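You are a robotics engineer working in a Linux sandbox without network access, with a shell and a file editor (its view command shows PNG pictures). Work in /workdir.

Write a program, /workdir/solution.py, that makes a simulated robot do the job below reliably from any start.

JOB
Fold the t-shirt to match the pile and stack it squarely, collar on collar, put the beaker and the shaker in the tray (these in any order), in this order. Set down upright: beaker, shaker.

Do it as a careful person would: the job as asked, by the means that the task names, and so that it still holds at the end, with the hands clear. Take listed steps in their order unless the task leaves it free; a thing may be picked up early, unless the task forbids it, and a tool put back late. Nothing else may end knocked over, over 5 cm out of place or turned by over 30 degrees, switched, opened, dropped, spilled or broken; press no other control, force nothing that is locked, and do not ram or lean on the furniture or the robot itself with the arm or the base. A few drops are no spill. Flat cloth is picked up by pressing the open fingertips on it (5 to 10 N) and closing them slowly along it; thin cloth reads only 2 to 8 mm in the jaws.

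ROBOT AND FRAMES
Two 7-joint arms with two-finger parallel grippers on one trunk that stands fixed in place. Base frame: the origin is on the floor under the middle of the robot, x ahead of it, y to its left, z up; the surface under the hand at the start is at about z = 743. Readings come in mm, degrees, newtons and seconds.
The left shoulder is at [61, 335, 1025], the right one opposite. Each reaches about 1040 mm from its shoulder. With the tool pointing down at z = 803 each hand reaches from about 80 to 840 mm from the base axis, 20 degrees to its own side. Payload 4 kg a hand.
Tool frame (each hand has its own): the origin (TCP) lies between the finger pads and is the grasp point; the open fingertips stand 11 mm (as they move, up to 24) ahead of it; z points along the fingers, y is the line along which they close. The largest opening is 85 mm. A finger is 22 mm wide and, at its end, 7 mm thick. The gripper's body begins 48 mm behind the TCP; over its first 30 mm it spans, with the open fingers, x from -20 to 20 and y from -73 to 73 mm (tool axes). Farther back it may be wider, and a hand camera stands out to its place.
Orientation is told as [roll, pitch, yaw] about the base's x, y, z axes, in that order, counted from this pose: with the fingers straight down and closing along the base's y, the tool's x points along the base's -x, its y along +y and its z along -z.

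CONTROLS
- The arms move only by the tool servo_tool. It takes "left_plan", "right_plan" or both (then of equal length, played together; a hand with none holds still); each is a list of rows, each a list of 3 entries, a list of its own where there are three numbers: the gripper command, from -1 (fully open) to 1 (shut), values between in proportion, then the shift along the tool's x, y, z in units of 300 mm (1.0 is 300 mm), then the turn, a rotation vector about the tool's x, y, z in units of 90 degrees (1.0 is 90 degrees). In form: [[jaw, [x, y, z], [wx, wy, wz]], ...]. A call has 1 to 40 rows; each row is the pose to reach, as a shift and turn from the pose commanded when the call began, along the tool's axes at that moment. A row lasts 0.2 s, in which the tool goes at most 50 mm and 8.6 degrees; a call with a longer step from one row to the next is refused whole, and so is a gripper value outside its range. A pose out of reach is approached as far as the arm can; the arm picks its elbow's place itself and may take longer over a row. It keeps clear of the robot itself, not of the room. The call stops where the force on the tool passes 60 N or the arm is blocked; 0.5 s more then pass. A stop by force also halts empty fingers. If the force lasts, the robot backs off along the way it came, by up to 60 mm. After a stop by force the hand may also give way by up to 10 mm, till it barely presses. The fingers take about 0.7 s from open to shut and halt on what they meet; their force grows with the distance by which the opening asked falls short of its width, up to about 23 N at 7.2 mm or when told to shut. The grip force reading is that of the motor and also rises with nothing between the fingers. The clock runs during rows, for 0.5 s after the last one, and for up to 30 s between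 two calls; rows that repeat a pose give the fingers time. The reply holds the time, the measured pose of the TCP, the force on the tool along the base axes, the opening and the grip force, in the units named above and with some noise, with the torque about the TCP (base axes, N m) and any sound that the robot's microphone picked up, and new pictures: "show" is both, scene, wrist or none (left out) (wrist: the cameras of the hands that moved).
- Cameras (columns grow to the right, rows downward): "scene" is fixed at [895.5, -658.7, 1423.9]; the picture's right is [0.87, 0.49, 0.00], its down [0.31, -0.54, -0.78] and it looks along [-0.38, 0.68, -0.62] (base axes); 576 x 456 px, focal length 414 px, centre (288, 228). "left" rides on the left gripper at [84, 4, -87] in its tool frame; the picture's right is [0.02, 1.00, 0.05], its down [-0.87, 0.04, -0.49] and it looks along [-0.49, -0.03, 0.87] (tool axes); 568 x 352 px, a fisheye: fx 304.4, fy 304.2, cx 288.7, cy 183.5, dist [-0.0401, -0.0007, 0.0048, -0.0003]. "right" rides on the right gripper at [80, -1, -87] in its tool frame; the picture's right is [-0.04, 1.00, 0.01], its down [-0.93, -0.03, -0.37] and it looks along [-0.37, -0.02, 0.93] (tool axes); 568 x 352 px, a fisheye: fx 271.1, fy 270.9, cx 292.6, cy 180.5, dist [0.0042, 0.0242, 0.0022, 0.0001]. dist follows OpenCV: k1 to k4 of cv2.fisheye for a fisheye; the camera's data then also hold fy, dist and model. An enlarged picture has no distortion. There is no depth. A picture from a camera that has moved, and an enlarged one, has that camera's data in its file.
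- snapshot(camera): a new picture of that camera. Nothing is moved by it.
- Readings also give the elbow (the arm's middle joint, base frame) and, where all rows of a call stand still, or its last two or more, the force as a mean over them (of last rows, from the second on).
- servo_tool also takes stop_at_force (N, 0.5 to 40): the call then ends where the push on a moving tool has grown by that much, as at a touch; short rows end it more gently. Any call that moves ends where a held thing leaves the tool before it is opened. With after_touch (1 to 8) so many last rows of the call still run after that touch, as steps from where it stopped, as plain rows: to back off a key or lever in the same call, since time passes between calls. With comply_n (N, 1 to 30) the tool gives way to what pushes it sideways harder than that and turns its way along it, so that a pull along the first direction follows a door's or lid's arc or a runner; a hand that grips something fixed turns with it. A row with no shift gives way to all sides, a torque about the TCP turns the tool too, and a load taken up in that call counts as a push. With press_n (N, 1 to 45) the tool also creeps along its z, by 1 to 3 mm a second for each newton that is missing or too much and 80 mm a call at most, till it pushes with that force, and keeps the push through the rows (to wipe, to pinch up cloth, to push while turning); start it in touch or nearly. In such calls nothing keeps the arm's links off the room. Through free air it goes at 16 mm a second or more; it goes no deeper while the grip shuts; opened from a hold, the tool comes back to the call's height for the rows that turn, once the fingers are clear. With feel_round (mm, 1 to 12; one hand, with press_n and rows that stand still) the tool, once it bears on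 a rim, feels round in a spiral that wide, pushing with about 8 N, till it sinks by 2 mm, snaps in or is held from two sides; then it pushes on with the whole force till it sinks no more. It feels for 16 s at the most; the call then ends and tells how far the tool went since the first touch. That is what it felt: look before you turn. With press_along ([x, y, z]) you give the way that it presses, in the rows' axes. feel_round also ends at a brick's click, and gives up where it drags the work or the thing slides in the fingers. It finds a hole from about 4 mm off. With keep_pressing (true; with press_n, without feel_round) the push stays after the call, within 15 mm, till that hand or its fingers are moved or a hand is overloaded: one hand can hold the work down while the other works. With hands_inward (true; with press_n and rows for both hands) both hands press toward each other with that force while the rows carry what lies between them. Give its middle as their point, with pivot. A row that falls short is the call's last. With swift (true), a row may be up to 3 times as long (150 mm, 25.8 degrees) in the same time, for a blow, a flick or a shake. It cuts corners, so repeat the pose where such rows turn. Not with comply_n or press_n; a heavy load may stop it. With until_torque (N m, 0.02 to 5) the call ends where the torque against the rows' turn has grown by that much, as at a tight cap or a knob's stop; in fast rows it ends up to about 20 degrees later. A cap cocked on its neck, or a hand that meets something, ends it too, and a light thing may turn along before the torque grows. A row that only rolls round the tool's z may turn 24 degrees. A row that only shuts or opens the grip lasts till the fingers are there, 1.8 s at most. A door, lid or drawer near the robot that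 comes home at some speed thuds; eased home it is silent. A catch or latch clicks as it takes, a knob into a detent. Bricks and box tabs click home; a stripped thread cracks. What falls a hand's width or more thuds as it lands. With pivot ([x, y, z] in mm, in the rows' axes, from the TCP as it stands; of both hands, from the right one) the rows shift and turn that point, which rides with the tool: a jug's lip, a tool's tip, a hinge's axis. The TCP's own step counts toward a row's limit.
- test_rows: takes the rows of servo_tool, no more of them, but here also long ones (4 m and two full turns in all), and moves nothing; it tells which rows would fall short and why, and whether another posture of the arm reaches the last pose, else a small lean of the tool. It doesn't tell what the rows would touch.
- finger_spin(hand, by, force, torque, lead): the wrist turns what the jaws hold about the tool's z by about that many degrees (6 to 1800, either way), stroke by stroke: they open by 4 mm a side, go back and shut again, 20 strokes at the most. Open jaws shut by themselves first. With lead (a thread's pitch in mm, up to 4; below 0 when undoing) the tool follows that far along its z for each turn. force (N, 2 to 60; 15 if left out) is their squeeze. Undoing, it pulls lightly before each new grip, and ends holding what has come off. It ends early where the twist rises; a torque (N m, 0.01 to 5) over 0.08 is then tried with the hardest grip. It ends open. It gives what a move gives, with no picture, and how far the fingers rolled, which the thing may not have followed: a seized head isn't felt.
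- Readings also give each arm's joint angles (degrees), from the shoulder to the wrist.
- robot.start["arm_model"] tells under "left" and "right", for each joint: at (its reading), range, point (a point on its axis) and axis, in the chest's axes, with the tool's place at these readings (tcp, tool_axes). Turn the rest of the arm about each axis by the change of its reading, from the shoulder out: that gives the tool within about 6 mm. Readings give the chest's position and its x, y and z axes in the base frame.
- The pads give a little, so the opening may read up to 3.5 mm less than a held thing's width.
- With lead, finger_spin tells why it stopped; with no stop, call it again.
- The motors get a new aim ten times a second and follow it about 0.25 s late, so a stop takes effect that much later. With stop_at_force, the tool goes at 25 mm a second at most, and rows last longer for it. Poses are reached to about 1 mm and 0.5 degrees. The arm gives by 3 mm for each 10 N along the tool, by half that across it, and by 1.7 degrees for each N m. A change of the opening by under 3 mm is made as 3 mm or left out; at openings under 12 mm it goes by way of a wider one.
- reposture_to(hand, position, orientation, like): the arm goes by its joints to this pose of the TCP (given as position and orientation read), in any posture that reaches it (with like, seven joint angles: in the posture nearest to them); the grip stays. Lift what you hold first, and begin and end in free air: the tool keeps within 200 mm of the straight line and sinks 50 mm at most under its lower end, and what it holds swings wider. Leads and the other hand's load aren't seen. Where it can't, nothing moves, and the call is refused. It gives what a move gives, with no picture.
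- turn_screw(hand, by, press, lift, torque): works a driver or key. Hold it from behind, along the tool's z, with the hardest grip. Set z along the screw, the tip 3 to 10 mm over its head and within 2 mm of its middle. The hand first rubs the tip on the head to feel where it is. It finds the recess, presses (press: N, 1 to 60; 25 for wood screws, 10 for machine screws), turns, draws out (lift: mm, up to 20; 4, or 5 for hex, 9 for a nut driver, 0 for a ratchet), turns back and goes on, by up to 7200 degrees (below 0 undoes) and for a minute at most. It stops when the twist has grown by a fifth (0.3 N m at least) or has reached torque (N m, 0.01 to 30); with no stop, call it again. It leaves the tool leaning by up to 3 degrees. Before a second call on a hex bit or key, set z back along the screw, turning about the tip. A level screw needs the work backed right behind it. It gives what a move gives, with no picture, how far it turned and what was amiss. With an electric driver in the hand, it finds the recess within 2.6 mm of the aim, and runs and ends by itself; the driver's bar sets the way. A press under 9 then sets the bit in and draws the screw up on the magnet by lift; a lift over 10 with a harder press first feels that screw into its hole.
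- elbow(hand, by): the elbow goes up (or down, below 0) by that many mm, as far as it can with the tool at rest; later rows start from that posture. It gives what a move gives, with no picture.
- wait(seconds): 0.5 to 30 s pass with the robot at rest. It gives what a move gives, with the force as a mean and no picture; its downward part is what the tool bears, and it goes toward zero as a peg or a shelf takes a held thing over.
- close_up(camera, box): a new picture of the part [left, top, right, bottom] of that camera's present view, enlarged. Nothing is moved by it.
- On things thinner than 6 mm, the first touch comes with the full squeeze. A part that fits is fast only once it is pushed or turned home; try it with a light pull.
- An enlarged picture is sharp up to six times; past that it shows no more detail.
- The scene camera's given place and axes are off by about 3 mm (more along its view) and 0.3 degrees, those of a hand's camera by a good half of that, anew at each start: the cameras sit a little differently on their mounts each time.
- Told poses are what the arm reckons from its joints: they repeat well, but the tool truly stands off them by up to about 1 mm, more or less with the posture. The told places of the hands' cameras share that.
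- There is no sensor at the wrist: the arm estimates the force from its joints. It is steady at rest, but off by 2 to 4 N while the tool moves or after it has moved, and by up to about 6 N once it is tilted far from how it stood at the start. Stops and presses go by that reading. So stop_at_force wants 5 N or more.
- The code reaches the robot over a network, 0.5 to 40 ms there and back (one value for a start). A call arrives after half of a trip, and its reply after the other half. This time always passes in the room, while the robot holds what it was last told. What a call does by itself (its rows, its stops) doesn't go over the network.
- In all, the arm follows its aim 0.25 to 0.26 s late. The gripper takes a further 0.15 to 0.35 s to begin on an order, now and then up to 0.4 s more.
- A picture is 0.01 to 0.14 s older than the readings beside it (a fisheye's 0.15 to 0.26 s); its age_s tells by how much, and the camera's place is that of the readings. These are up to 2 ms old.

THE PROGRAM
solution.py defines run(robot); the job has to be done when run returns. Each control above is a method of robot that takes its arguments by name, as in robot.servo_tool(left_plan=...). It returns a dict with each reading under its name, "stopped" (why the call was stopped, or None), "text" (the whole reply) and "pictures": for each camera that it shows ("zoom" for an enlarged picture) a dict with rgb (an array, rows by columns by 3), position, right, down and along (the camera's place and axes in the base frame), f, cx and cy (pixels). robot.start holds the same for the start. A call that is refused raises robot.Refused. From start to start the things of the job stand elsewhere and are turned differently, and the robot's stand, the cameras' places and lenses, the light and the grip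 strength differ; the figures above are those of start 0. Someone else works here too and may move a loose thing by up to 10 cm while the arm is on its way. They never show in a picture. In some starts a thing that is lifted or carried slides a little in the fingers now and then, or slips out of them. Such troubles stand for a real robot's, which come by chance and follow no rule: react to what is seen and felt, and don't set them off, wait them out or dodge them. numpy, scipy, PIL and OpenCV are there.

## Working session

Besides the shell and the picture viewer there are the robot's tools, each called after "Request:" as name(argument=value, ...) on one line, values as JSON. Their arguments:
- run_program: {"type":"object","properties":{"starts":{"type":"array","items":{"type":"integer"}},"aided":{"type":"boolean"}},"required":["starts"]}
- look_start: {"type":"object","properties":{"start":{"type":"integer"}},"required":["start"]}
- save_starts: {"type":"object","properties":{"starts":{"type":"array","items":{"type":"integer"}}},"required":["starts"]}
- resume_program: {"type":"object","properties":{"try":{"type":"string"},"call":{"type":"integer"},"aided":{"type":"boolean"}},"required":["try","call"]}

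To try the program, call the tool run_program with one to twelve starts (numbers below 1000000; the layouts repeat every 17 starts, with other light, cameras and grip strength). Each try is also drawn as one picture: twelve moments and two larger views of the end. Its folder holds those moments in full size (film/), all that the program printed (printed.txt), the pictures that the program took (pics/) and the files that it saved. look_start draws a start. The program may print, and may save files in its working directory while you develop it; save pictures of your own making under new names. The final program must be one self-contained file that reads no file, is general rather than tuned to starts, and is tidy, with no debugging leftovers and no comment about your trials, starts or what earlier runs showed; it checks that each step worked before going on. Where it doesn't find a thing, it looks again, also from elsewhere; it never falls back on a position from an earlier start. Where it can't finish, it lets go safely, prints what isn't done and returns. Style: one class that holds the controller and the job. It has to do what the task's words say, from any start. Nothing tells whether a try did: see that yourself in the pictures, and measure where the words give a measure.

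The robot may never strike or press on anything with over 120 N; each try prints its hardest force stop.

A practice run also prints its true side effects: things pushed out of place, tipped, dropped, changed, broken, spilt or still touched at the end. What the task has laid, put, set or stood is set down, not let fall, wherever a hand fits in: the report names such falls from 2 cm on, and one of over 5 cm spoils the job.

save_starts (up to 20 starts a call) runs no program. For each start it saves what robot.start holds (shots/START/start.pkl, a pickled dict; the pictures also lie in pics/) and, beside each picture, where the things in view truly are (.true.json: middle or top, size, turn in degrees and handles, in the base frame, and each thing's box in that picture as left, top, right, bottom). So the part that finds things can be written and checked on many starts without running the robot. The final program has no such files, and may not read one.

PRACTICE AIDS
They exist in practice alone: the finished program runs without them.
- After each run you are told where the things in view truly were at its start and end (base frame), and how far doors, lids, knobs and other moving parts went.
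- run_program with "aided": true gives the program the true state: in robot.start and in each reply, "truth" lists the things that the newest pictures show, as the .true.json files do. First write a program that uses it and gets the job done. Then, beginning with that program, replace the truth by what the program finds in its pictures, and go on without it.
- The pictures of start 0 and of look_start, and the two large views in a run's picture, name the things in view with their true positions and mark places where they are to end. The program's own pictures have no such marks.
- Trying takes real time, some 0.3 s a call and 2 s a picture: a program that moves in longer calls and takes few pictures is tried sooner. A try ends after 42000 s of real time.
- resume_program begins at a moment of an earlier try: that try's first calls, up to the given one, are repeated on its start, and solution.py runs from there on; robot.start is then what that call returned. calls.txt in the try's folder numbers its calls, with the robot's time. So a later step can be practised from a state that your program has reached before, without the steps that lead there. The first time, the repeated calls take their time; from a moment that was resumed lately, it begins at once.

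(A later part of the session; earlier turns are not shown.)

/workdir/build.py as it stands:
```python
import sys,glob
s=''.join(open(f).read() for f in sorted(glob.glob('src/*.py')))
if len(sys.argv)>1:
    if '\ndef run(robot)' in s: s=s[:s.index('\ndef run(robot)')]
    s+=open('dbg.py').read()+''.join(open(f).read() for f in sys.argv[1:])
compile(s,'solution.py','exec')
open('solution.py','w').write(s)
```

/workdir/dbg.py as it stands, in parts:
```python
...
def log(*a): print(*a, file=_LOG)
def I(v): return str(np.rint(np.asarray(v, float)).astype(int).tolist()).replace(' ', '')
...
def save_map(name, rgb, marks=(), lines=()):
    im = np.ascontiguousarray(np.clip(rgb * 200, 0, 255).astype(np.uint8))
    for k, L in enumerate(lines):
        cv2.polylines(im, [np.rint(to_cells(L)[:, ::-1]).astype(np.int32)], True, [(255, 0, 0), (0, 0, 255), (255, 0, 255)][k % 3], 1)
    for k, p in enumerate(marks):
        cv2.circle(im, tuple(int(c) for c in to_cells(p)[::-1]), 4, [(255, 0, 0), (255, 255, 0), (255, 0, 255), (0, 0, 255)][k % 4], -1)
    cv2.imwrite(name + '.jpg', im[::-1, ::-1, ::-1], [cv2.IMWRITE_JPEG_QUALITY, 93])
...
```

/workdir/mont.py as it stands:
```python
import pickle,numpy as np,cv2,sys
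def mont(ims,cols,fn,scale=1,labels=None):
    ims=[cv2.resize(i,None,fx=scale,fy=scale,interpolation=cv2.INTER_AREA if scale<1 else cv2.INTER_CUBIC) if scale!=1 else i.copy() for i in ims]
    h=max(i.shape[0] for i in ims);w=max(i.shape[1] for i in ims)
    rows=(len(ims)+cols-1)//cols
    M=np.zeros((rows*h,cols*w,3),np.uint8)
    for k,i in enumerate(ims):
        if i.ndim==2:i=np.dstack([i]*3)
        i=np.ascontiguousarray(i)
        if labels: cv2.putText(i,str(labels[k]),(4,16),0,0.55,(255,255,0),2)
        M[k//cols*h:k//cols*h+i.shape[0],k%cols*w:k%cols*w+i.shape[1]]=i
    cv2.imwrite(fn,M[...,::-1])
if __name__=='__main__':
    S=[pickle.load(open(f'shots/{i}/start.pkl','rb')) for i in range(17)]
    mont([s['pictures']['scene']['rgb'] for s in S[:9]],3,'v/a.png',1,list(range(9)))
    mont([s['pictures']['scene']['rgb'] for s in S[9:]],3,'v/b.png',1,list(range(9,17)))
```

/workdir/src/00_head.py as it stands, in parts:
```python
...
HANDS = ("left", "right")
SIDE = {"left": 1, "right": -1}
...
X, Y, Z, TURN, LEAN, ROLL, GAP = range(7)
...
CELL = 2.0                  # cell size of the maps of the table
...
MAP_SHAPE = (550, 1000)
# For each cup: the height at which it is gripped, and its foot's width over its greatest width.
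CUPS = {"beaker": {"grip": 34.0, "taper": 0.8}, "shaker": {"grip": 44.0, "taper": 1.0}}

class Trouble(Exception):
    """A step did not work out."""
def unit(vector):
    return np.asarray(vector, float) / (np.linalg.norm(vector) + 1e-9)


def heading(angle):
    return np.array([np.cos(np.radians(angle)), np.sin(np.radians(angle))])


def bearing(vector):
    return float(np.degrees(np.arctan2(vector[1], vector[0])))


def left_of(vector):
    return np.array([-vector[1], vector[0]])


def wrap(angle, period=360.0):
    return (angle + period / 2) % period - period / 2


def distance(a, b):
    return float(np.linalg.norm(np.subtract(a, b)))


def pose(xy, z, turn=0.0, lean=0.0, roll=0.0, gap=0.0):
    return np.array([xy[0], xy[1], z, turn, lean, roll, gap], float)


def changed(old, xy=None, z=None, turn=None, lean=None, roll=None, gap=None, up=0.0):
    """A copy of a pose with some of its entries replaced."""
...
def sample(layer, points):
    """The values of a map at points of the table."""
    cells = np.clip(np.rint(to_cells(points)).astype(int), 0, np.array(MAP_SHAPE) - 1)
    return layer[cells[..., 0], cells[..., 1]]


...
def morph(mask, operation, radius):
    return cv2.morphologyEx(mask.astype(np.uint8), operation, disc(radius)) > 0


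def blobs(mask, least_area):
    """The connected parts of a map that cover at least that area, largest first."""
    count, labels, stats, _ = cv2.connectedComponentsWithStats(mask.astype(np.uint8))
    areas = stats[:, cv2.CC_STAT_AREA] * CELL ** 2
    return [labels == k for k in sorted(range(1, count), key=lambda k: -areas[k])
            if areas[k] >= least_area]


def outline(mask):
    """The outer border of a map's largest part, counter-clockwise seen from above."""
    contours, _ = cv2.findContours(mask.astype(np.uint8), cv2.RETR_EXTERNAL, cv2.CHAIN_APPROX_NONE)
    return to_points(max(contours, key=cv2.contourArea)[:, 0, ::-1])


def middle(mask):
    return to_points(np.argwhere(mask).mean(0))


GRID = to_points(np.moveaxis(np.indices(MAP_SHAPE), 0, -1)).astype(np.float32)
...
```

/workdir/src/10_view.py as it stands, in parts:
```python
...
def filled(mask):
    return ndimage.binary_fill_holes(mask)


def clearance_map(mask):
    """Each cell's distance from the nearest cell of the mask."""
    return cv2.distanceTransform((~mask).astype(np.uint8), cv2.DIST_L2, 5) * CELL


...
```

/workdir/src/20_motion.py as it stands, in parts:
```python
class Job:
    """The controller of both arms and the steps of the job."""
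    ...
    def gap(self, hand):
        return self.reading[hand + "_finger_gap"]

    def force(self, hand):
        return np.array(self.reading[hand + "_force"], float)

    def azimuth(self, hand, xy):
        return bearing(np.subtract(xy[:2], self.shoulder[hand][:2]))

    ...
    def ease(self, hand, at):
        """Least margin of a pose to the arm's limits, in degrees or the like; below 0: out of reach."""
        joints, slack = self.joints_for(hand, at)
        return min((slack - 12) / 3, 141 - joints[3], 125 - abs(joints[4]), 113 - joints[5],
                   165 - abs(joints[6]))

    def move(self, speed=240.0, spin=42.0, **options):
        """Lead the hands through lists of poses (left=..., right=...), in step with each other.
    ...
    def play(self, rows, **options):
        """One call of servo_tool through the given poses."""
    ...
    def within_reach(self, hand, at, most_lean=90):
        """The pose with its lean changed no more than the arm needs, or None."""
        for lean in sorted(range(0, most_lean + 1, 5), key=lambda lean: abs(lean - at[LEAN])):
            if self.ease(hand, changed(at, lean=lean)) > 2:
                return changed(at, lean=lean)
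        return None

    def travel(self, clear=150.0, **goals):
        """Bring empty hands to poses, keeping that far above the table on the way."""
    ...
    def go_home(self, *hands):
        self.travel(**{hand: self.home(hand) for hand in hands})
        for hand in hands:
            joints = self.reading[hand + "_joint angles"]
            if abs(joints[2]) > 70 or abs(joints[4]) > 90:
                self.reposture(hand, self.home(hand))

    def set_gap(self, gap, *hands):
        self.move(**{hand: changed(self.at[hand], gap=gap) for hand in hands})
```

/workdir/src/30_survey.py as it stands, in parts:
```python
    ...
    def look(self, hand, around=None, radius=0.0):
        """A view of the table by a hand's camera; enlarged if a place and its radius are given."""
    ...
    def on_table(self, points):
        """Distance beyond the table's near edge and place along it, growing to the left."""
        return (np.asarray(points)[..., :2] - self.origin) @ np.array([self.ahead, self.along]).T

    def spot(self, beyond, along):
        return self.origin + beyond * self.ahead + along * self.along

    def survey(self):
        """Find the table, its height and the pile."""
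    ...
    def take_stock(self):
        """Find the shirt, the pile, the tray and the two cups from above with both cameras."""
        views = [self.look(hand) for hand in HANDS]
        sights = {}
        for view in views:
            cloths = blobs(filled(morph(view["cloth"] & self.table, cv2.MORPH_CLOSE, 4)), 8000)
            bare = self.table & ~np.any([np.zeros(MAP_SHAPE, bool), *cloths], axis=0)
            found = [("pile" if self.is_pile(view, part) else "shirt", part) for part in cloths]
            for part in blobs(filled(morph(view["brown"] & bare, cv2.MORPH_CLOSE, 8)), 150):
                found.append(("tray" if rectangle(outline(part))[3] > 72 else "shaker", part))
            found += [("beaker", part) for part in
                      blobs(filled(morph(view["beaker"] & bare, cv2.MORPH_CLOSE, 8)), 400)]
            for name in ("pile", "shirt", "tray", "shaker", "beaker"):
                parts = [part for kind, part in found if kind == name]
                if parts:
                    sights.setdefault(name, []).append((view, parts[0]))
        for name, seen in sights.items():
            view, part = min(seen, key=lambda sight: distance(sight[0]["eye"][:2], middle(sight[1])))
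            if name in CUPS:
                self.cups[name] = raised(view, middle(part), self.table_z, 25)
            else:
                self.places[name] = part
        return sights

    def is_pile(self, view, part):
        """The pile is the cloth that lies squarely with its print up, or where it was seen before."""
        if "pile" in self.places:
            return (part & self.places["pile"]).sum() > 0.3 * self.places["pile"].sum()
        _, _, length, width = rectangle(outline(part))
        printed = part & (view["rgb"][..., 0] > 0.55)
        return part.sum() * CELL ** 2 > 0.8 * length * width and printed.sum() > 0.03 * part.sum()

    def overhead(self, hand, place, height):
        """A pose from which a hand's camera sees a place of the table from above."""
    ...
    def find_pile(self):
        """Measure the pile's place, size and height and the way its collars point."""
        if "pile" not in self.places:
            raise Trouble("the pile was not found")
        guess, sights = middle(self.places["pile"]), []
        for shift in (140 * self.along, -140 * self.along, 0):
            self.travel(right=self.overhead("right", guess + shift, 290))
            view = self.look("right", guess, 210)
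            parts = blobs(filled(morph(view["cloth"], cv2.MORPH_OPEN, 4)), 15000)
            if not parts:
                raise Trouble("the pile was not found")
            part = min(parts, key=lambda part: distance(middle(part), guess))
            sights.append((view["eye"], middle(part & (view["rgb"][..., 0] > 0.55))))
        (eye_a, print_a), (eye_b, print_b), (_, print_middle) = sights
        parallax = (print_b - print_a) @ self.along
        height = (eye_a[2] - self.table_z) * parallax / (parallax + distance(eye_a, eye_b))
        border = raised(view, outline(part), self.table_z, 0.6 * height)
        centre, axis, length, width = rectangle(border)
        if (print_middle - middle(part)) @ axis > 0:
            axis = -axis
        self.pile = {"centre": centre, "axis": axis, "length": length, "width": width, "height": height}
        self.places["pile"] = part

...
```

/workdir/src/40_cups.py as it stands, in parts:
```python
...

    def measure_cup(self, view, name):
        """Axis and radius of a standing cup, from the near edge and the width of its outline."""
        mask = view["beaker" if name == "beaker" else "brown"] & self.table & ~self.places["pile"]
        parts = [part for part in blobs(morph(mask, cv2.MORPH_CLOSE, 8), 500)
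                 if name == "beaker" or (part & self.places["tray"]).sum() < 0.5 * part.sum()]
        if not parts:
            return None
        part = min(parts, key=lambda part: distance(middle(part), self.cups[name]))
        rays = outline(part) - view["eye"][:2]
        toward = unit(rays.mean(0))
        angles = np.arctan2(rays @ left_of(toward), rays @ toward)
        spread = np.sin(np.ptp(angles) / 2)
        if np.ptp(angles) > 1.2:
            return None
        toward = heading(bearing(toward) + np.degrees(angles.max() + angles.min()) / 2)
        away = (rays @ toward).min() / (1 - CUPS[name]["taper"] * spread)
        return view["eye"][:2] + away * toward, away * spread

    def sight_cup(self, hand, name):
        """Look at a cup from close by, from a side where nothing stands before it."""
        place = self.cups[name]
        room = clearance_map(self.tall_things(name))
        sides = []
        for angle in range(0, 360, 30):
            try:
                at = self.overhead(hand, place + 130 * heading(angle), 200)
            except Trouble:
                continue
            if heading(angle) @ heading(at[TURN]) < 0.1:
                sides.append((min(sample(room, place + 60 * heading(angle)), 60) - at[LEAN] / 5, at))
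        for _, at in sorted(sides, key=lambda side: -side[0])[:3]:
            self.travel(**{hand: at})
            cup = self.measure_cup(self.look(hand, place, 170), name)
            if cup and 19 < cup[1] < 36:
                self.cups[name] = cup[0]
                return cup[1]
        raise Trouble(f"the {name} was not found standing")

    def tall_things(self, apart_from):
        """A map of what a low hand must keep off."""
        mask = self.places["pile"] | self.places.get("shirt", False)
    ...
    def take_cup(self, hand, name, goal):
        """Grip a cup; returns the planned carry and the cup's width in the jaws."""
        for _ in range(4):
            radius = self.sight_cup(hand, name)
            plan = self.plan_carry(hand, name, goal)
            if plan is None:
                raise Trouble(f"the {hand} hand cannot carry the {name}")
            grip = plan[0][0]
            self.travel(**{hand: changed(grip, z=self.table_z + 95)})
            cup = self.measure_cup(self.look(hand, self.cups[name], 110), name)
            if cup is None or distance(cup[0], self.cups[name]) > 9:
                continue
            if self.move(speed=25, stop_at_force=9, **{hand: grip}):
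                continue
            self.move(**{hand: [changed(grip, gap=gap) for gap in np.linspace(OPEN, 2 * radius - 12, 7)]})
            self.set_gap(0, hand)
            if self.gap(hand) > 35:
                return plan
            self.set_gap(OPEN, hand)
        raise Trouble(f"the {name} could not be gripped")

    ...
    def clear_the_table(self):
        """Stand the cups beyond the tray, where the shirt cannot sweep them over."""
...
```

```bash
cd /workdir; for d in runs/005_*; do echo $d; grep -vE '^#|shirt \[' $d/log.txt | sed 's/np.float64//g;s/array//g' | cut -c1-170; done
```

```text
runs/005_start12
STOCK {'pile': 2, 'shirt': 2, 'tray': 2, 'shaker': 2, 'beaker': 1} ['[-360,-106]', '[14,-4]']
TABLE [350.4   0. ] 10.8 [-648.8  716.5] 0.0 pile [nan nan] [nan nan] [-14,0,0,-9223372036854775808]
CUP beaker (([18.3, -5.8]), (8.2)) 0
CUP beaker None 0
CUP beaker (([16.6, -8.9]), (8.8)) 0
CUP beaker (([ 3.5, -1.6]), (5.8)) 0
CUP beaker (([14.2, -7.5]), (7.7)) 0
CUP beaker (([-1.4, -1.9]), (8.0)) 0
CUP beaker (([13.3, -6.8]), (7.7)) 0
CUP beaker (([-0. , -2.3]), (5.8)) 0
TROUBLE the beaker could not be gripped
STOCK {'pile': 2, 'shirt': 2, 'tray': 2, 'shaker': 2, 'beaker': 1} ['[-12,-16]', '[10,-12]']
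CUP beaker (([18.2, -8.3]), (8.5)) 0
CUP beaker (([-2. , -1.6]), (7.3)) 0
CUP beaker (([ 16.9, -11.8]), (8.0)) 0
CUP beaker (([-1.7, -0.7]), (7.5)) 0
CUP beaker (([16.7, -8.6]), (7.5)) 0
CUP beaker (([-0. , -1.1]), (5.9)) 0
CUP beaker (([17.5, -9.2]), (7.5)) 0
CUP beaker (([-0.8, -2.1]), (7.0)) 0
TROUBLE the beaker could not be gripped
STOCK {'pile': 2, 'shirt': 2, 'tray': 2, 'shaker': 2, 'beaker': 2} ['[-11,-17]', '[-4,1]']
CUP beaker (([29.3,  2. ]), (10.3)) 0
CUP beaker None 0
CUP beaker (([ 8.8, -7.2]), (6.7)) 0
CUP beaker None 0
CUP beaker (([18.1, -8.2]), (8.2)) 0
CUP beaker (([-2.1,  0.1]), (9.9)) 0
CUP beaker (([13.9, -7.4]), (7.5)) 0
CUP beaker (([ 0.2, -0.9]), (6.1)) 0
TROUBLE the beaker could not be gripped
STOCK {'pile': 2, 'shirt': 2, 'tray': 2, 'shaker': 2, 'beaker': 1} ['[-12,-17]', '[9,-12]']
CUP beaker (([20.4,  0.6]), (8.8)) 0
CUP beaker None 0
CUP beaker (([15.9, -8.7]), (7.5)) 0
CUP beaker (([ 0.7, -1.1]), (5.3)) 0
CUP beaker (([ 17.1, -13.2]), (9.1)) 0
CUP beaker (([-2.8, -1.4]), (8.4)) 0
CUP beaker (([16.3, -8.1]), (8.1)) 0
CUP beaker (([1.4, 0.3]), (6.2)) 0
TROUBLE the beaker could not be gripped
STOCK {'pile': 2, 'shirt': 2, 'tray': 2, 'shaker': 2, 'beaker': 1} ['[-11,-17]', '[7,-5]']
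CUP beaker (([19. , -3.5]), (7.0)) 0
CUP beaker None 0
CUP beaker (([17.4, -9.5]), (8.7)) 0
CUP beaker (([-2. , -1.2]), (8.8)) 0
CUP beaker (([ 19.3, -12.3]), (8.3)) 0
CUP beaker (([-3.9, -1.5]), (9.2)) 0
CUP beaker (([17.1, -8.4]), (8.4)) 0
CUP beaker (([-0.4, -1.4]), (6.3)) 0
TROUBLE the beaker could not be gripped
STOCK {'pile': 2, 'shirt': 2, 'tray': 2, 'shaker': 2, 'beaker': 2} ['[-11,-17]', '[-4,14]']
CUP beaker (([22.4, -3.1]), (9.0)) 0
CUP beaker None 0
CUP beaker (([ 13.2, -11.8]), (6.8)) 0
CUP beaker None 0
CUP beaker (([17.3, -7.8]), (8.1)) 0
CUP beaker (([-0.9, -1.2]), (6.2)) 0
CUP beaker (([15.9, -8.5]), (8.4)) 0
CUP beaker (([1.4, 0. ]), (6.6)) 0
TROUBLE the beaker could not be gripped
STOCK {'pile': 2, 'shirt': 2, 'tray': 2, 'shaker': 2, 'beaker': 2} ['[-13,-17]', '[-1,3]']
Traceback (most recent call last):
  File "solution.py", line 812, in run
    try: job.main()
         ~~~~~~~~^^
  File "solution.py", line 831, in main
    s.clear_the_table()
    ~~~~~~~~~~~~~~~~~^^
  File "solution.py", line 746, in clear_the_table
    raise Trouble("the cups could not be moved out of the shirt's way")
<run_path>.Trouble: the cups could not be moved out of the shirt's way

END w166 cpu9
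runs/005_start16
STOCK {'pile': 2, 'shirt': 2, 'tray': 2, 'beaker': 2, 'shaker': 1} ['[2,-3]', '[5,-20]']
TABLE [237.   0.] 4.2 [-750.3  607.6] -0.6 pile [ 153.  -444.4] [-2.4 -0.8] [0,219,181,47]
CUP shaker (([ 2.7, -2.2]), (-2.2)) 0
CUP shaker (([-26.3,  24.7]), (-24.8)) 0
CUP shaker (([ 1.4, -4.5]), (-2.8)) 0
CUP shaker (([-27.3,  25. ]), (-26.0)) 0
CUP shaker (([ 2.6, -2.2]), (-2.4)) 0
CUP shaker (([-27.5,  24.5]), (-25.3)) 0
CUP shaker (([ 1.3, -4.1]), (-2.0)) 0
CUP shaker None 0
TROUBLE the shaker could not be gripped
STOCK {'pile': 2, 'shirt': 2, 'tray': 2, 'beaker': 2, 'shaker': 1} ['[3,-3]', '[7,-19]']
CUP shaker (([ 2. , -2.4]), (-2.4)) 0
CUP shaker (([-28.1,  24. ]), (-24.5)) 0
CUP shaker (([ 2.7, -2.1]), (-2.0)) 0
CUP shaker None 0
CUP shaker (([ 0.2, -4.4]), (-2.6)) 0
CUP shaker None 0
CUP shaker (([ 3.7, -4.4]), (-2.6)) 0
CUP shaker (([-27.9,  25.1]), (-25.8)) 0
TROUBLE the shaker could not be gripped
STOCK {'pile': 2, 'shirt': 2, 'tray': 2, 'beaker': 2, 'shaker': 1} ['[3,-3]', '[10,-27]']
CUP shaker (([ 1.7, -3.1]), (-2.5)) 0
CUP shaker (([-28.6,  26.2]), (-23.9)) 0
CUP shaker (([ 2.1, -2.4]), (-2.6)) 0
CUP shaker (([-26. ,  22.7]), (-25.4)) 0
CUP shaker (([ 4.2, -4. ]), (-1.7)) 0
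CUP shaker (([-27.9,  25.6]), (-25.3)) 0
CUP shaker (([ 1.1, -6.5]), (-2.8)) 0
CUP shaker (([-28.1,  26.7]), (-22.5)) 0
TROUBLE the shaker could not be gripped
STOCK {'pile': 2, 'shirt': 2, 'tray': 2, 'beaker': 2, 'shaker': 1} ['[3,-2]', '[5,-18]']
CUP shaker (([4. , 2.4]), (-1.2)) 0
CUP shaker None 0
CUP shaker (([ 2.3, -2.5]), (-2.7)) 0
CUP shaker (([-26.7,  23.9]), (-27.2)) 0
CUP shaker (([ 0.6, -4. ]), (-1.9)) 0
CUP shaker None 0
CUP shaker (([ 2.6, -1.8]), (-1.5)) 0
CUP shaker None 0
TROUBLE the shaker could not be gripped
STOCK {'pile': 2, 'shirt': 2, 'tray': 2, 'beaker': 2, 'shaker': 1} ['[2,-3]', '[5,-20]']
CUP shaker (([ 2.3, -2.1]), (-1.9)) 0
CUP shaker (([-27.2,  25.5]), (-25.6)) 0
CUP shaker (([ 2.2, -4.3]), (-2.6)) 0
CUP shaker None 0
CUP shaker (([ 2.4, -2.1]), (-2.1)) 0
CUP shaker None 0
CUP shaker (([ 2.6, -2.3]), (-2.5)) 0
CUP shaker None 0
TROUBLE the shaker could not be gripped
STOCK {'pile': 2, 'shirt': 2, 'tray': 2, 'beaker': 2, 'shaker': 1} ['[3,1]', '[5,-19]']
CUP shaker (([ 2.6, -2.1]), (-1.8)) 0
CUP shaker (([-22.6,  21.2]), (-27.5)) 0
CUP shaker (([ 3. , -2.2]), (-2.0)) 0
CUP shaker (([-25.3,  23. ]), (-26.5)) 0
CUP shaker (([ 2.9, -4. ]), (-2.0)) 0
CUP shaker (([-28.9,  25.9]), (-24.4)) 0
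CUP shaker (([ 2.5, -2. ]), (-1.8)) 0
CUP shaker (([-29.5,  25.4]), (-25.7)) 0
TROUBLE the shaker could not be gripped
STOCK {'pile': 2, 'shirt': 2, 'tray': 2, 'beaker': 2, 'shaker': 1} ['[3,-3]', '[12,-20]']
Traceback (most recent call last):
  File "solution.py", line 812, in run
    try: job.main()
         ~~~~~~~~^^
  File "solution.py", line 831, in main
    s.clear_the_table()
    ~~~~~~~~~~~~~~~~~^^
  File "solution.py", line 746, in clear_the_table
    raise Trouble("the cups could not be moved out of the shirt's way")
<run_path>.Trouble: the cups could not be moved out of the shirt's way

END w158 cpu10
runs/005_start5
STOCK {'pile': 2, 'shirt': 2, 'tray': 2, 'shaker': 2, 'beaker': 2} ['[-13,13]', '[6,2]']
TABLE [425.5   0. ] -0.5 [-776.8  586.8] -0.1 pile [ 148.9 -484.8] [ 1.1 -2. ] [0,228,186,35]
CUP shaker (([ 6.3, -0.5]), (-3.2)) 0
CUP shaker None 0
CUP shaker (([ 2.9, -1.2]), (-3.3)) 0
CUP shaker None 0
CUP shaker (([ 4.2, -0.2]), (-2.9)) 0
CUP shaker None 0
CUP shaker (([-4.2, -5.6]), (-3.7)) 0
CUP shaker None 0
TROUBLE the shaker could not be gripped
STOCK {'pile': 2, 'shirt': 2, 'tray': 2, 'shaker': 2, 'beaker': 2} ['[-12,15]', '[5,3]']
CUP shaker (([ 3.3, -1.1]), (-3.4)) 0
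CUP shaker None 0
CUP shaker (([ 4.1, -1.5]), (-3.1)) 0
CUP shaker None 0
CUP shaker (([ 3.1, -1.6]), (-3.7)) 0
CUP shaker None 0
CUP shaker (([ 2.8, -1.3]), (-3.3)) 0
CUP shaker None 0
TROUBLE the shaker could not be gripped
STOCK {'pile': 2, 'shirt': 2, 'tray': 2, 'shaker': 2, 'beaker': 2} ['[-12,14]', '[9,4]']
CUP shaker (([ 2.9, -0.8]), (-2.9)) 0
CUP shaker None 0
CUP shaker (([ 3.3, -1.6]), (-3.1)) 0
CUP shaker None 0
CUP shaker (([ 5.6, -7. ]), (-3.7)) 0
CUP shaker None 0
CUP shaker (([ 4.4, -3.5]), (-3.5)) 0
CUP shaker None 0
TROUBLE the shaker could not be gripped
STOCK {'pile': 2, 'shirt': 2, 'tray': 2, 'shaker': 2, 'beaker': 2} ['[-13,13]', '[4,3]']
CUP shaker (([6.2, 2.9]), (-2.7)) 0
CUP shaker None 0
CUP shaker None 0
CUP shaker (([ 5.3, -3.5]), (-3.6)) 0
CUP shaker None 0
CUP shaker (([ 2.8, -1.3]), (-3.4)) 0
CUP shaker None 0
CUP shaker (([ 2.8, -1.3]), (-3.4)) 0
CUP shaker None 0
TROUBLE the shaker could not be gripped
STOCK {'pile': 2, 'shirt': 2, 'tray': 2, 'shaker': 2, 'beaker': 2} ['[-12,15]', '[-3,2]']
CUP shaker (([ 2.9, -1.9]), (-3.0)) 0
CUP shaker None 0
CUP shaker (([-0.9, -5.7]), (-4.3)) 0
CUP shaker None 0
CUP shaker (([ 2.7, -0.8]), (-2.6)) 0
CUP shaker None 0
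CUP shaker (([-3.8, -3.4]), (-2.9)) 0
CUP shaker None 0
TROUBLE the shaker could not be gripped
STOCK {'pile': 2, 'shirt': 2, 'tray': 2, 'shaker': 2, 'beaker': 2} ['[-12,14]', '[6,1]']
CUP shaker (([7.5, 2.9]), (-2.1)) 0
CUP shaker None 0
CUP shaker None 0
CUP shaker (([11.4, -7.6]), (-3.3)) 0
CUP shaker None 0
CUP shaker (([ 2.3, -0.6]), (-3.1)) 0
CUP shaker None 0
CUP shaker (([ 2.6, -5.8]), (-4.6)) 0
CUP shaker None 0
TROUBLE the shaker could not be gripped
STOCK {'pile': 2, 'shirt': 2, 'tray': 2, 'shaker': 2, 'beaker': 2} ['[-12,15]', '[5,1]']
Traceback (most recent call last):
  File "solution.py", line 812, in run
    try: job.main()
         ~~~~~~~~^^
  File "solution.py", line 831, in main
    s.clear_the_table()
    ~~~~~~~~~~~~~~~~~^^
  File "solution.py", line 746, in clear_the_table
    raise Trouble("the cups could not be moved out of the shirt's way")
<run_path>.Trouble: the cups could not be moved out of the shirt's way

END w153 cpu9
```

```bash
cd /workdir; cat > m.py <<'E'
import sys,cv2,glob
from mont import mont
# m.py cols scale files...
cols,scale=int(sys.argv[1]),float(sys.argv[2]);f=sys.argv[3:]
mont([cv2.imread(x)[...,::-1] for x in f],cols,'v/a.png',scale,[x.replace('runs/','').replace('start','').replace('/pics','').rsplit('.',1)[0] for x in f])
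E
python3 m.py 5 0.55 $(for i in 12 5 16; do ls runs/005_start$i/pics/*zoom.png | head -5; done)
```

```text
(no output)
```

View /workdir/v/a.png

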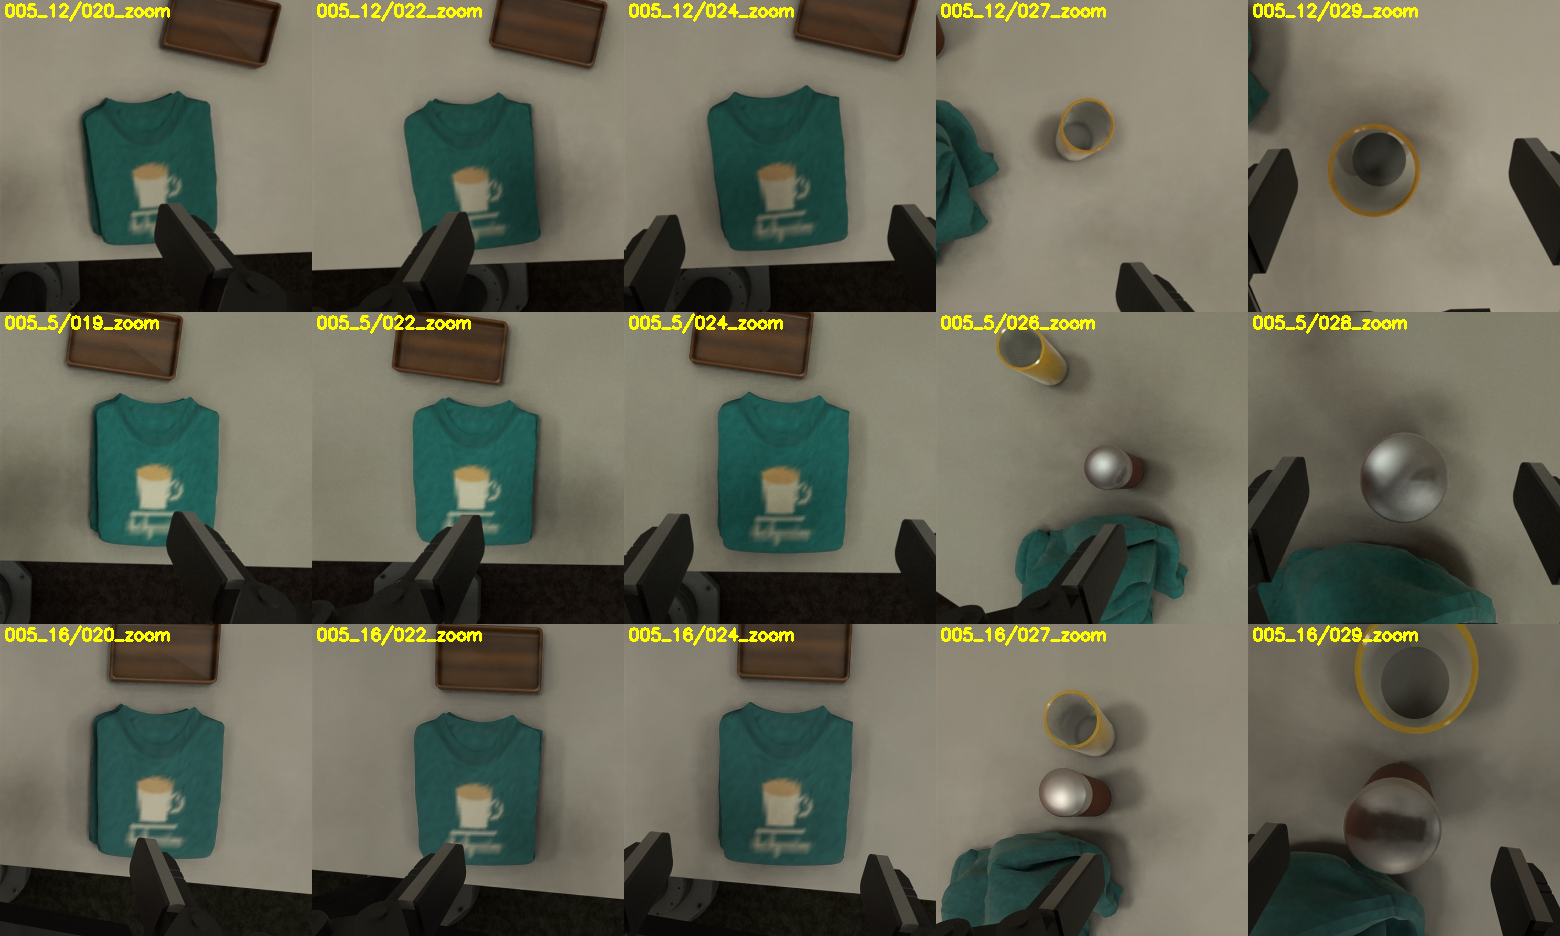

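```bash
cd /workdir; cat > ed.py <<'E'
import re,glob
def rep(f,a,b):
    f=glob.glob(f'/workdir/src/{f}*.py')[0] if not f.endswith('.py') else '/workdir/'+f
    s=open(f).read(); assert s.count(a)==1,(s.count(a),a); open(f,'w').write(s.replace(a,b))
def put(name,text):
    """replace the function or method of that name in src by text"""
    for f in sorted(glob.glob('/workdir/src/*.py')):
        s=open(f).read(); m=re.search(r'^( *)def '+name+r'\(.*\n(?:(?:\1 +.*)?\n)*',s,re.M)
        if m:
            open(f,'w').write(s[:m.start()]+(text.strip('\n')+('\n\n' if m.group(1) else '\n\n\n') if text else '')+s[m.end():]); return
    raise Exception(name)
E
python3 - <<'E'
from ed import *
put('measure_cup','''
    def measure_cup(self, view, name):
        """Axis and radius of a standing cup in a slanting view: the beaker by its rim, the shaker by its foot."""
        mask = view["beaker" if name == "beaker" else "brown"] & self.table & ~self.places["pile"]
        parts = [part for part in blobs(filled(morph(mask, cv2.MORPH_CLOSE, 8)), 500)
                 if name == "beaker" or (part & self.places["tray"]).sum() < 0.5 * part.sum()]
        if not parts:
            return None
        part = min(parts, key=lambda part: distance(middle(part), self.cups[name]))
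        rays = outline(part) - view["eye"][:2]
        toward = unit(rays.mean(0))
        angles = np.arctan2(rays @ left_of(toward), rays @ toward)
        if np.ptp(angles) > 1.2:
            return None
        spread = np.sin(np.ptp(angles) / 2)
        toward = heading(bearing(toward) + np.degrees(angles.max() + angles.min()) / 2)
        if name == "beaker":
            far, eye_height = (rays @ toward).max(), view["eye"][2] - self.table_z
            away = far / (1 + spread + CUPS[name]["tallness"] * spread * far / eye_height)
        else:
            away = ((rays @ toward).min() - CELL) / (1 - spread)
        return view["eye"][:2] + away * toward, away * spread

    def cup_is_there(self, hand, name, radius):
        """Whether the round top of a cup shows under the hand where the cup was measured."""
        view = self.look(hand, self.cups[name], 110)
        eye = view["eye"]
        scale = 1 / (1 - CUPS[name]["tallness"] * radius / (eye[2] - self.table_z))
        expected = eye[:2] + scale * (self.cups[name] - eye[:2])
        slopes = np.dstack(np.gradient(np.log(cv2.GaussianBlur(view["rgb"][..., 2], (0, 0), 0.8))))
        spokes = np.array([heading(angle) for angle in range(0, 360, 10)])
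        shifts = np.mgrid[-50:51:2, -50:51:2].reshape(2, -1).T
        fits = []
        for size in scale * radius * np.arange(0.88, 1.2, 0.03):
            edges = np.abs((sample(slopes, expected + shifts[:, None] + size * spokes) * spokes).sum(-1))
            scores = np.minimum(edges / 0.06, 1).mean(1)
            fits.append((scores.max(), np.linalg.norm(shifts[scores.argmax()]) / scale))
        score, off = max(fits)
        return score > 0.55 and off < 10
''')
rep('40','''            cup = self.measure_cup(self.look(hand, self.cups[name], 110), name)
            if cup is None or distance(cup[0], self.cups[name]) > 9:
''','''            if not self.cup_is_there(hand, name, radius) and (attempt == 0 or distance(before, self.cups[name]) > 8):
''')
rep('40','''        for _ in range(4):
            radius''','''        for attempt in range(4):
            before = self.cups[name]
            radius''')
rep('40','place + 130 * heading(angle), 200)','place + 190 * heading(angle), 170)')
rep('40','if heading(angle) @ heading(at[TURN]) < 0.1:','if -0.75 - (at[LEAN] - 25) / 30 < heading(angle) @ heading(at[TURN]) < 0.15:')
rep('00','''gripped, and its foot's width over its greatest width.
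CUPS = {"beaker": {"grip": 34.0, "taper": 0.8}, "shaker": {"grip": 44.0, "taper": 1.0}}''','''gripped, and its height over its radius.
CUPS = {"beaker": {"grip": 34.0, "tallness": 2.0}, "shaker": {"grip": 44.0, "tallness": 2.8}}''')
rep('30','guess + shift, 290))','guess + shift - 50 * self.ahead, 300))')
rep('30','''            sights.append((view["eye"], middle(part & (view["rgb"][..., 0] > 0.55))))''','''            prints = blobs(morph(part & ~view["cloth"], cv2.MORPH_OPEN, 14), 600)
            if not prints:
                raise Trouble("the pile's print was not found")
            sights.append((view["eye"], middle(prints[0])))''')
rep('30','printed = part & (view["rgb"][..., 0] > 0.55)','printed = part & ~view["cloth"]')
rep('30','''            view, part = min(seen, key=lambda sight: distance(sight[0]["eye"][:2], middle(sight[1])))
            if name in CUPS:
''','''            view, part = min(seen, key=lambda sight: distance(sight[0]["eye"][:2], middle(sight[1])))
            if name in CUPS:
                view, part = max(seen, key=lambda sight: sight[1].sum())
''')
rep('30','''            bare = self.table & ~np.any([np.zeros(MAP_SHAPE, bool), *cloths], axis=0)''','''            bare = ~np.any([clearance_map(~self.table) < 14, *cloths], axis=0)''')
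E
cat > src/50_cloth.py <<'E'
    # ------------------------------------------------------------------ handling cloth

    def see_shirt(self, around=None, radius=430.0):
        """The shirt's outline on the table, from above with both cameras."""
        if around is None:
            around = self.spot(260, np.mean(self.lane()))
        height = min(radius + 60, 470)
        self.travel(**{hand: self.overhead(hand, around + 150 * SIDE[hand] * self.along - 60 * self.ahead, height)
                       for hand in HANDS})
        views = [self.look(hand, around, radius) for hand in HANDS]
        seen = views[0]["seen"] | views[1]["seen"]
        cloth = seen & np.all([view["cloth"] | ~view["seen"] for view in views], axis=0)
        cloth &= ~morph(self.places["pile"], cv2.MORPH_DILATE, 8)
        parts = blobs(filled(morph(morph(cloth, cv2.MORPH_OPEN, 2), cv2.MORPH_CLOSE, 4)), 12000)
        if not parts:
            raise Trouble("the shirt was not found")
        use_left = views[0]["seen"] & (((GRID - around) @ self.along > 0) | ~views[1]["seen"])
        self.places["shirt"] = parts[0]
        return {"mask": parts[0], "outline": outline(parts[0]), "views": views,
                "rgb": np.where(use_left[..., None], views[0]["rgb"], views[1]["rgb"])}

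    def lane(self):
        """Where the free part of the table begins and ends, along the table."""
        return self.on_table(self.pile["centre"])[1] + self.pile["width"] / 2 + 25, self.ends[1]

    def pinch_pose(self, hand, place, closing, gap):
        """A pose with both fingertips on the table at a place, closing about along a direction."""
        radial, best = self.azimuth(hand, place), None
        for skew in (0, 15, -15, 30, -30, 45, -45, 60, -60, 90):
            for flip in (90, -90):
                turn = radial + wrap(bearing(closing) + flip + skew - radial)
                at = self.within_reach(hand, pose(place, self.table_z, turn, gap=gap), 55)
                if at is not None:
                    cost = at[LEAN] + 1.2 * abs(skew) + abs(turn - radial) / 20
                    if best is None or cost < best[0]:
                        best = cost, changed(at, up=11 * np.sin(np.radians(at[LEAN])))
        if best is None:
            raise Trouble(f"the {hand} hand does not reach the cloth at {np.rint(place)}")
        return best[1]

    def pinch(self, press=8, **poses):
        """Press the open fingertips on the cloth and close them slowly."""
        self.travel(**{hand: changed(at, up=70) for hand, at in poses.items()})
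        self.move(speed=110, **{hand: changed(at, up=9) for hand, at in poses.items()})
        self.play({hand: [changed(self.at[hand], gap=gap) for gap in [at[GAP]] * 5 + [*np.linspace(at[GAP], 0, 8)]]
                   for hand, at in poses.items()}, press_n=press)

    def let_go(self, *hands, gap=40):
        self.set_gap(gap, *hands)
        self.move(**{hand: changed(self.at[hand], up=90) for hand in hands})

E
cat > e3.py <<'E'
class Base(Job):
    def report(s,t): log('TROUBLE',t)
    def measure_cup(s,view,name):
        c=Job.measure_cup(s,view,name); t=s.robot.truth.get(name)
        if t: log('CUP',name,c and (I(c[0]-t['centre'][:2]),I(2*c[1]-t['size'][0])),t['tilt'])
        return c
    def cup_is_there(s,*a):
        r=Job.cup_is_there(s,*a); log('THERE',r); return r
    def see_shirt(s,*a,**k):
        r=Job.see_shirt(s,*a,**k); t=s.robot.truth.get('teal t-shirt')
        save_map(f'map{s.robot.n:03}',r['rgb']*1.3,t['own_corners']+[t['neck']] if t else [],[r['outline']])
        np.savez_compressed(f'see{s.robot.n:03}.npz',mask=r['mask'],truth=t['own_corners']+[t['neck']] if t else [],frame=[s.origin,s.ahead,s.lane()],z=s.table_z)
        log('SEE',s.robot.n,'area',r['mask'].sum()*4)
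        return r
class Dev(Base):
    def side_pic(s,place,h):
        at=pose(place+[-150,-430],s.table_z+h,65,105,0,85)
        if s.ease('right',at)>0:
            s.travel(right=at); s.robot.close_up(camera='right',box=[84,0,484,300])
    def main(s):
        s.survey()
        T=s.robot.truth;p=T['folded teal t-shirt']
        log('TABLE',s.origin,round(bearing(s.ahead),1),s.ends,'pile',s.on_table(s.pile['centre']),s.pile['centre']-p['centre'][:2],I([bearing(s.pile['axis'])-p['yaw']-90,s.pile['length'],s.pile['width'],s.pile['height']]))
        s.clear_the_table()
        k=int(T['teal t-shirt']['centre'][0]); radial=k%2; gap=[40,60][k//2%2]
        log('VARIANT radial',radial,'gap',gap)
        v0,v1=s.lane()
        for it in range(2):
            sh=s.see_shirt(); o=sh['outline']; c=middle(sh['mask'])
            tip=o[np.argmax(np.linalg.norm(o-(c if it==0 else end),axis=1))]
            inward=unit(middle(sh['mask']&(np.linalg.norm(GRID-tip,axis=-1)<50))-tip)
            s.go_home('right')
            s.pinch(left=s.pinch_pose('left',tip+inward*20,inward if radial else left_of(inward),gap))
            top=s.spot(220,v0+150); end=s.spot(220,v0+830)
            hi=s.within_reach('left',pose(top,s.table_z+740,s.azimuth('left',top),45))
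            a=s.at['left']
            s.move(left=[changed(a,up=60),changed(a,up=330,lean=30,turn=(a[TURN]+hi[TURN])/2),hi],spin=70)
            s.side_pic(top,330)
            s.move(left=[s.within_reach('left',pose((top+end)/2,s.table_z+385,s.azimuth('left',(top+end)/2),20)),s.within_reach('left',pose(end,s.table_z+30,s.azimuth('left',end)))])
            s.let_go('left')
        sh=s.see_shirt(); o=sh['outline']
        b=o[np.argmax(np.linalg.norm(o-end,axis=1))]; a=o[np.argmax(np.linalg.norm(o-b,axis=1))]
        s.two(sh,a,b,radial,gap,800)
        sh=s.see_shirt(); C=np.array(s.robot.truth['teal t-shirt']['own_corners'])[:,:2]
        s.two(sh,C[0],C[1],radial,gap,520)
        s.see_shirt()
    def two(s,sh,a,b,radial,gap,most):
        if (a-b)@s.along<0: a,b=b,a
        P={}
        for h,tip in zip(HANDS,(a,b)):
            inward=unit(middle(sh['mask']&(np.linalg.norm(GRID-tip,axis=-1)<50))-tip)
            P[h]=s.pinch_pose(h,tip+inward*20,inward if radial else left_of(inward),gap)
        s.pinch(**P)
        w=distance(P['left'][:2],P['right'][:2])-30; vc=np.mean(s.lane())-20; t=bearing(s.ahead)
        def pair(u,h,w,lean): return {k:s.within_reach(k,pose(s.spot(u,vc+SIDE[k]*w/2),s.table_z+h,t,lean)) for k in HANDS}
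        q=pair(200,560,w,45)
        s.move(spin=70,**{h:[changed(s.at[h],up=60),q[h]] for h in HANDS})
        f0=(s.force('right')-s.force('left'))@s.along/2
        while w<most:
            w+=20; s.move(**pair(200,560,w,45))
            f=(s.force('right')-s.force('left'))@s.along/2-f0
            log('STRETCH',round(w),round(f,1))
            if f>3 or min(s.gap(h) for h in HANDS)<0.4: break
        s.robot.snapshot(camera='scene')
        w-=15
        Q=[pair(520,520,w,60),pair(290,260,w,30),pair(40,25,w,0)]
        s.move(**{h:[q[h] for q in Q] for h in HANDS})
        s.let_go(*HANDS)
E
python3 build.py e3.py
```

```text
(no output)
```

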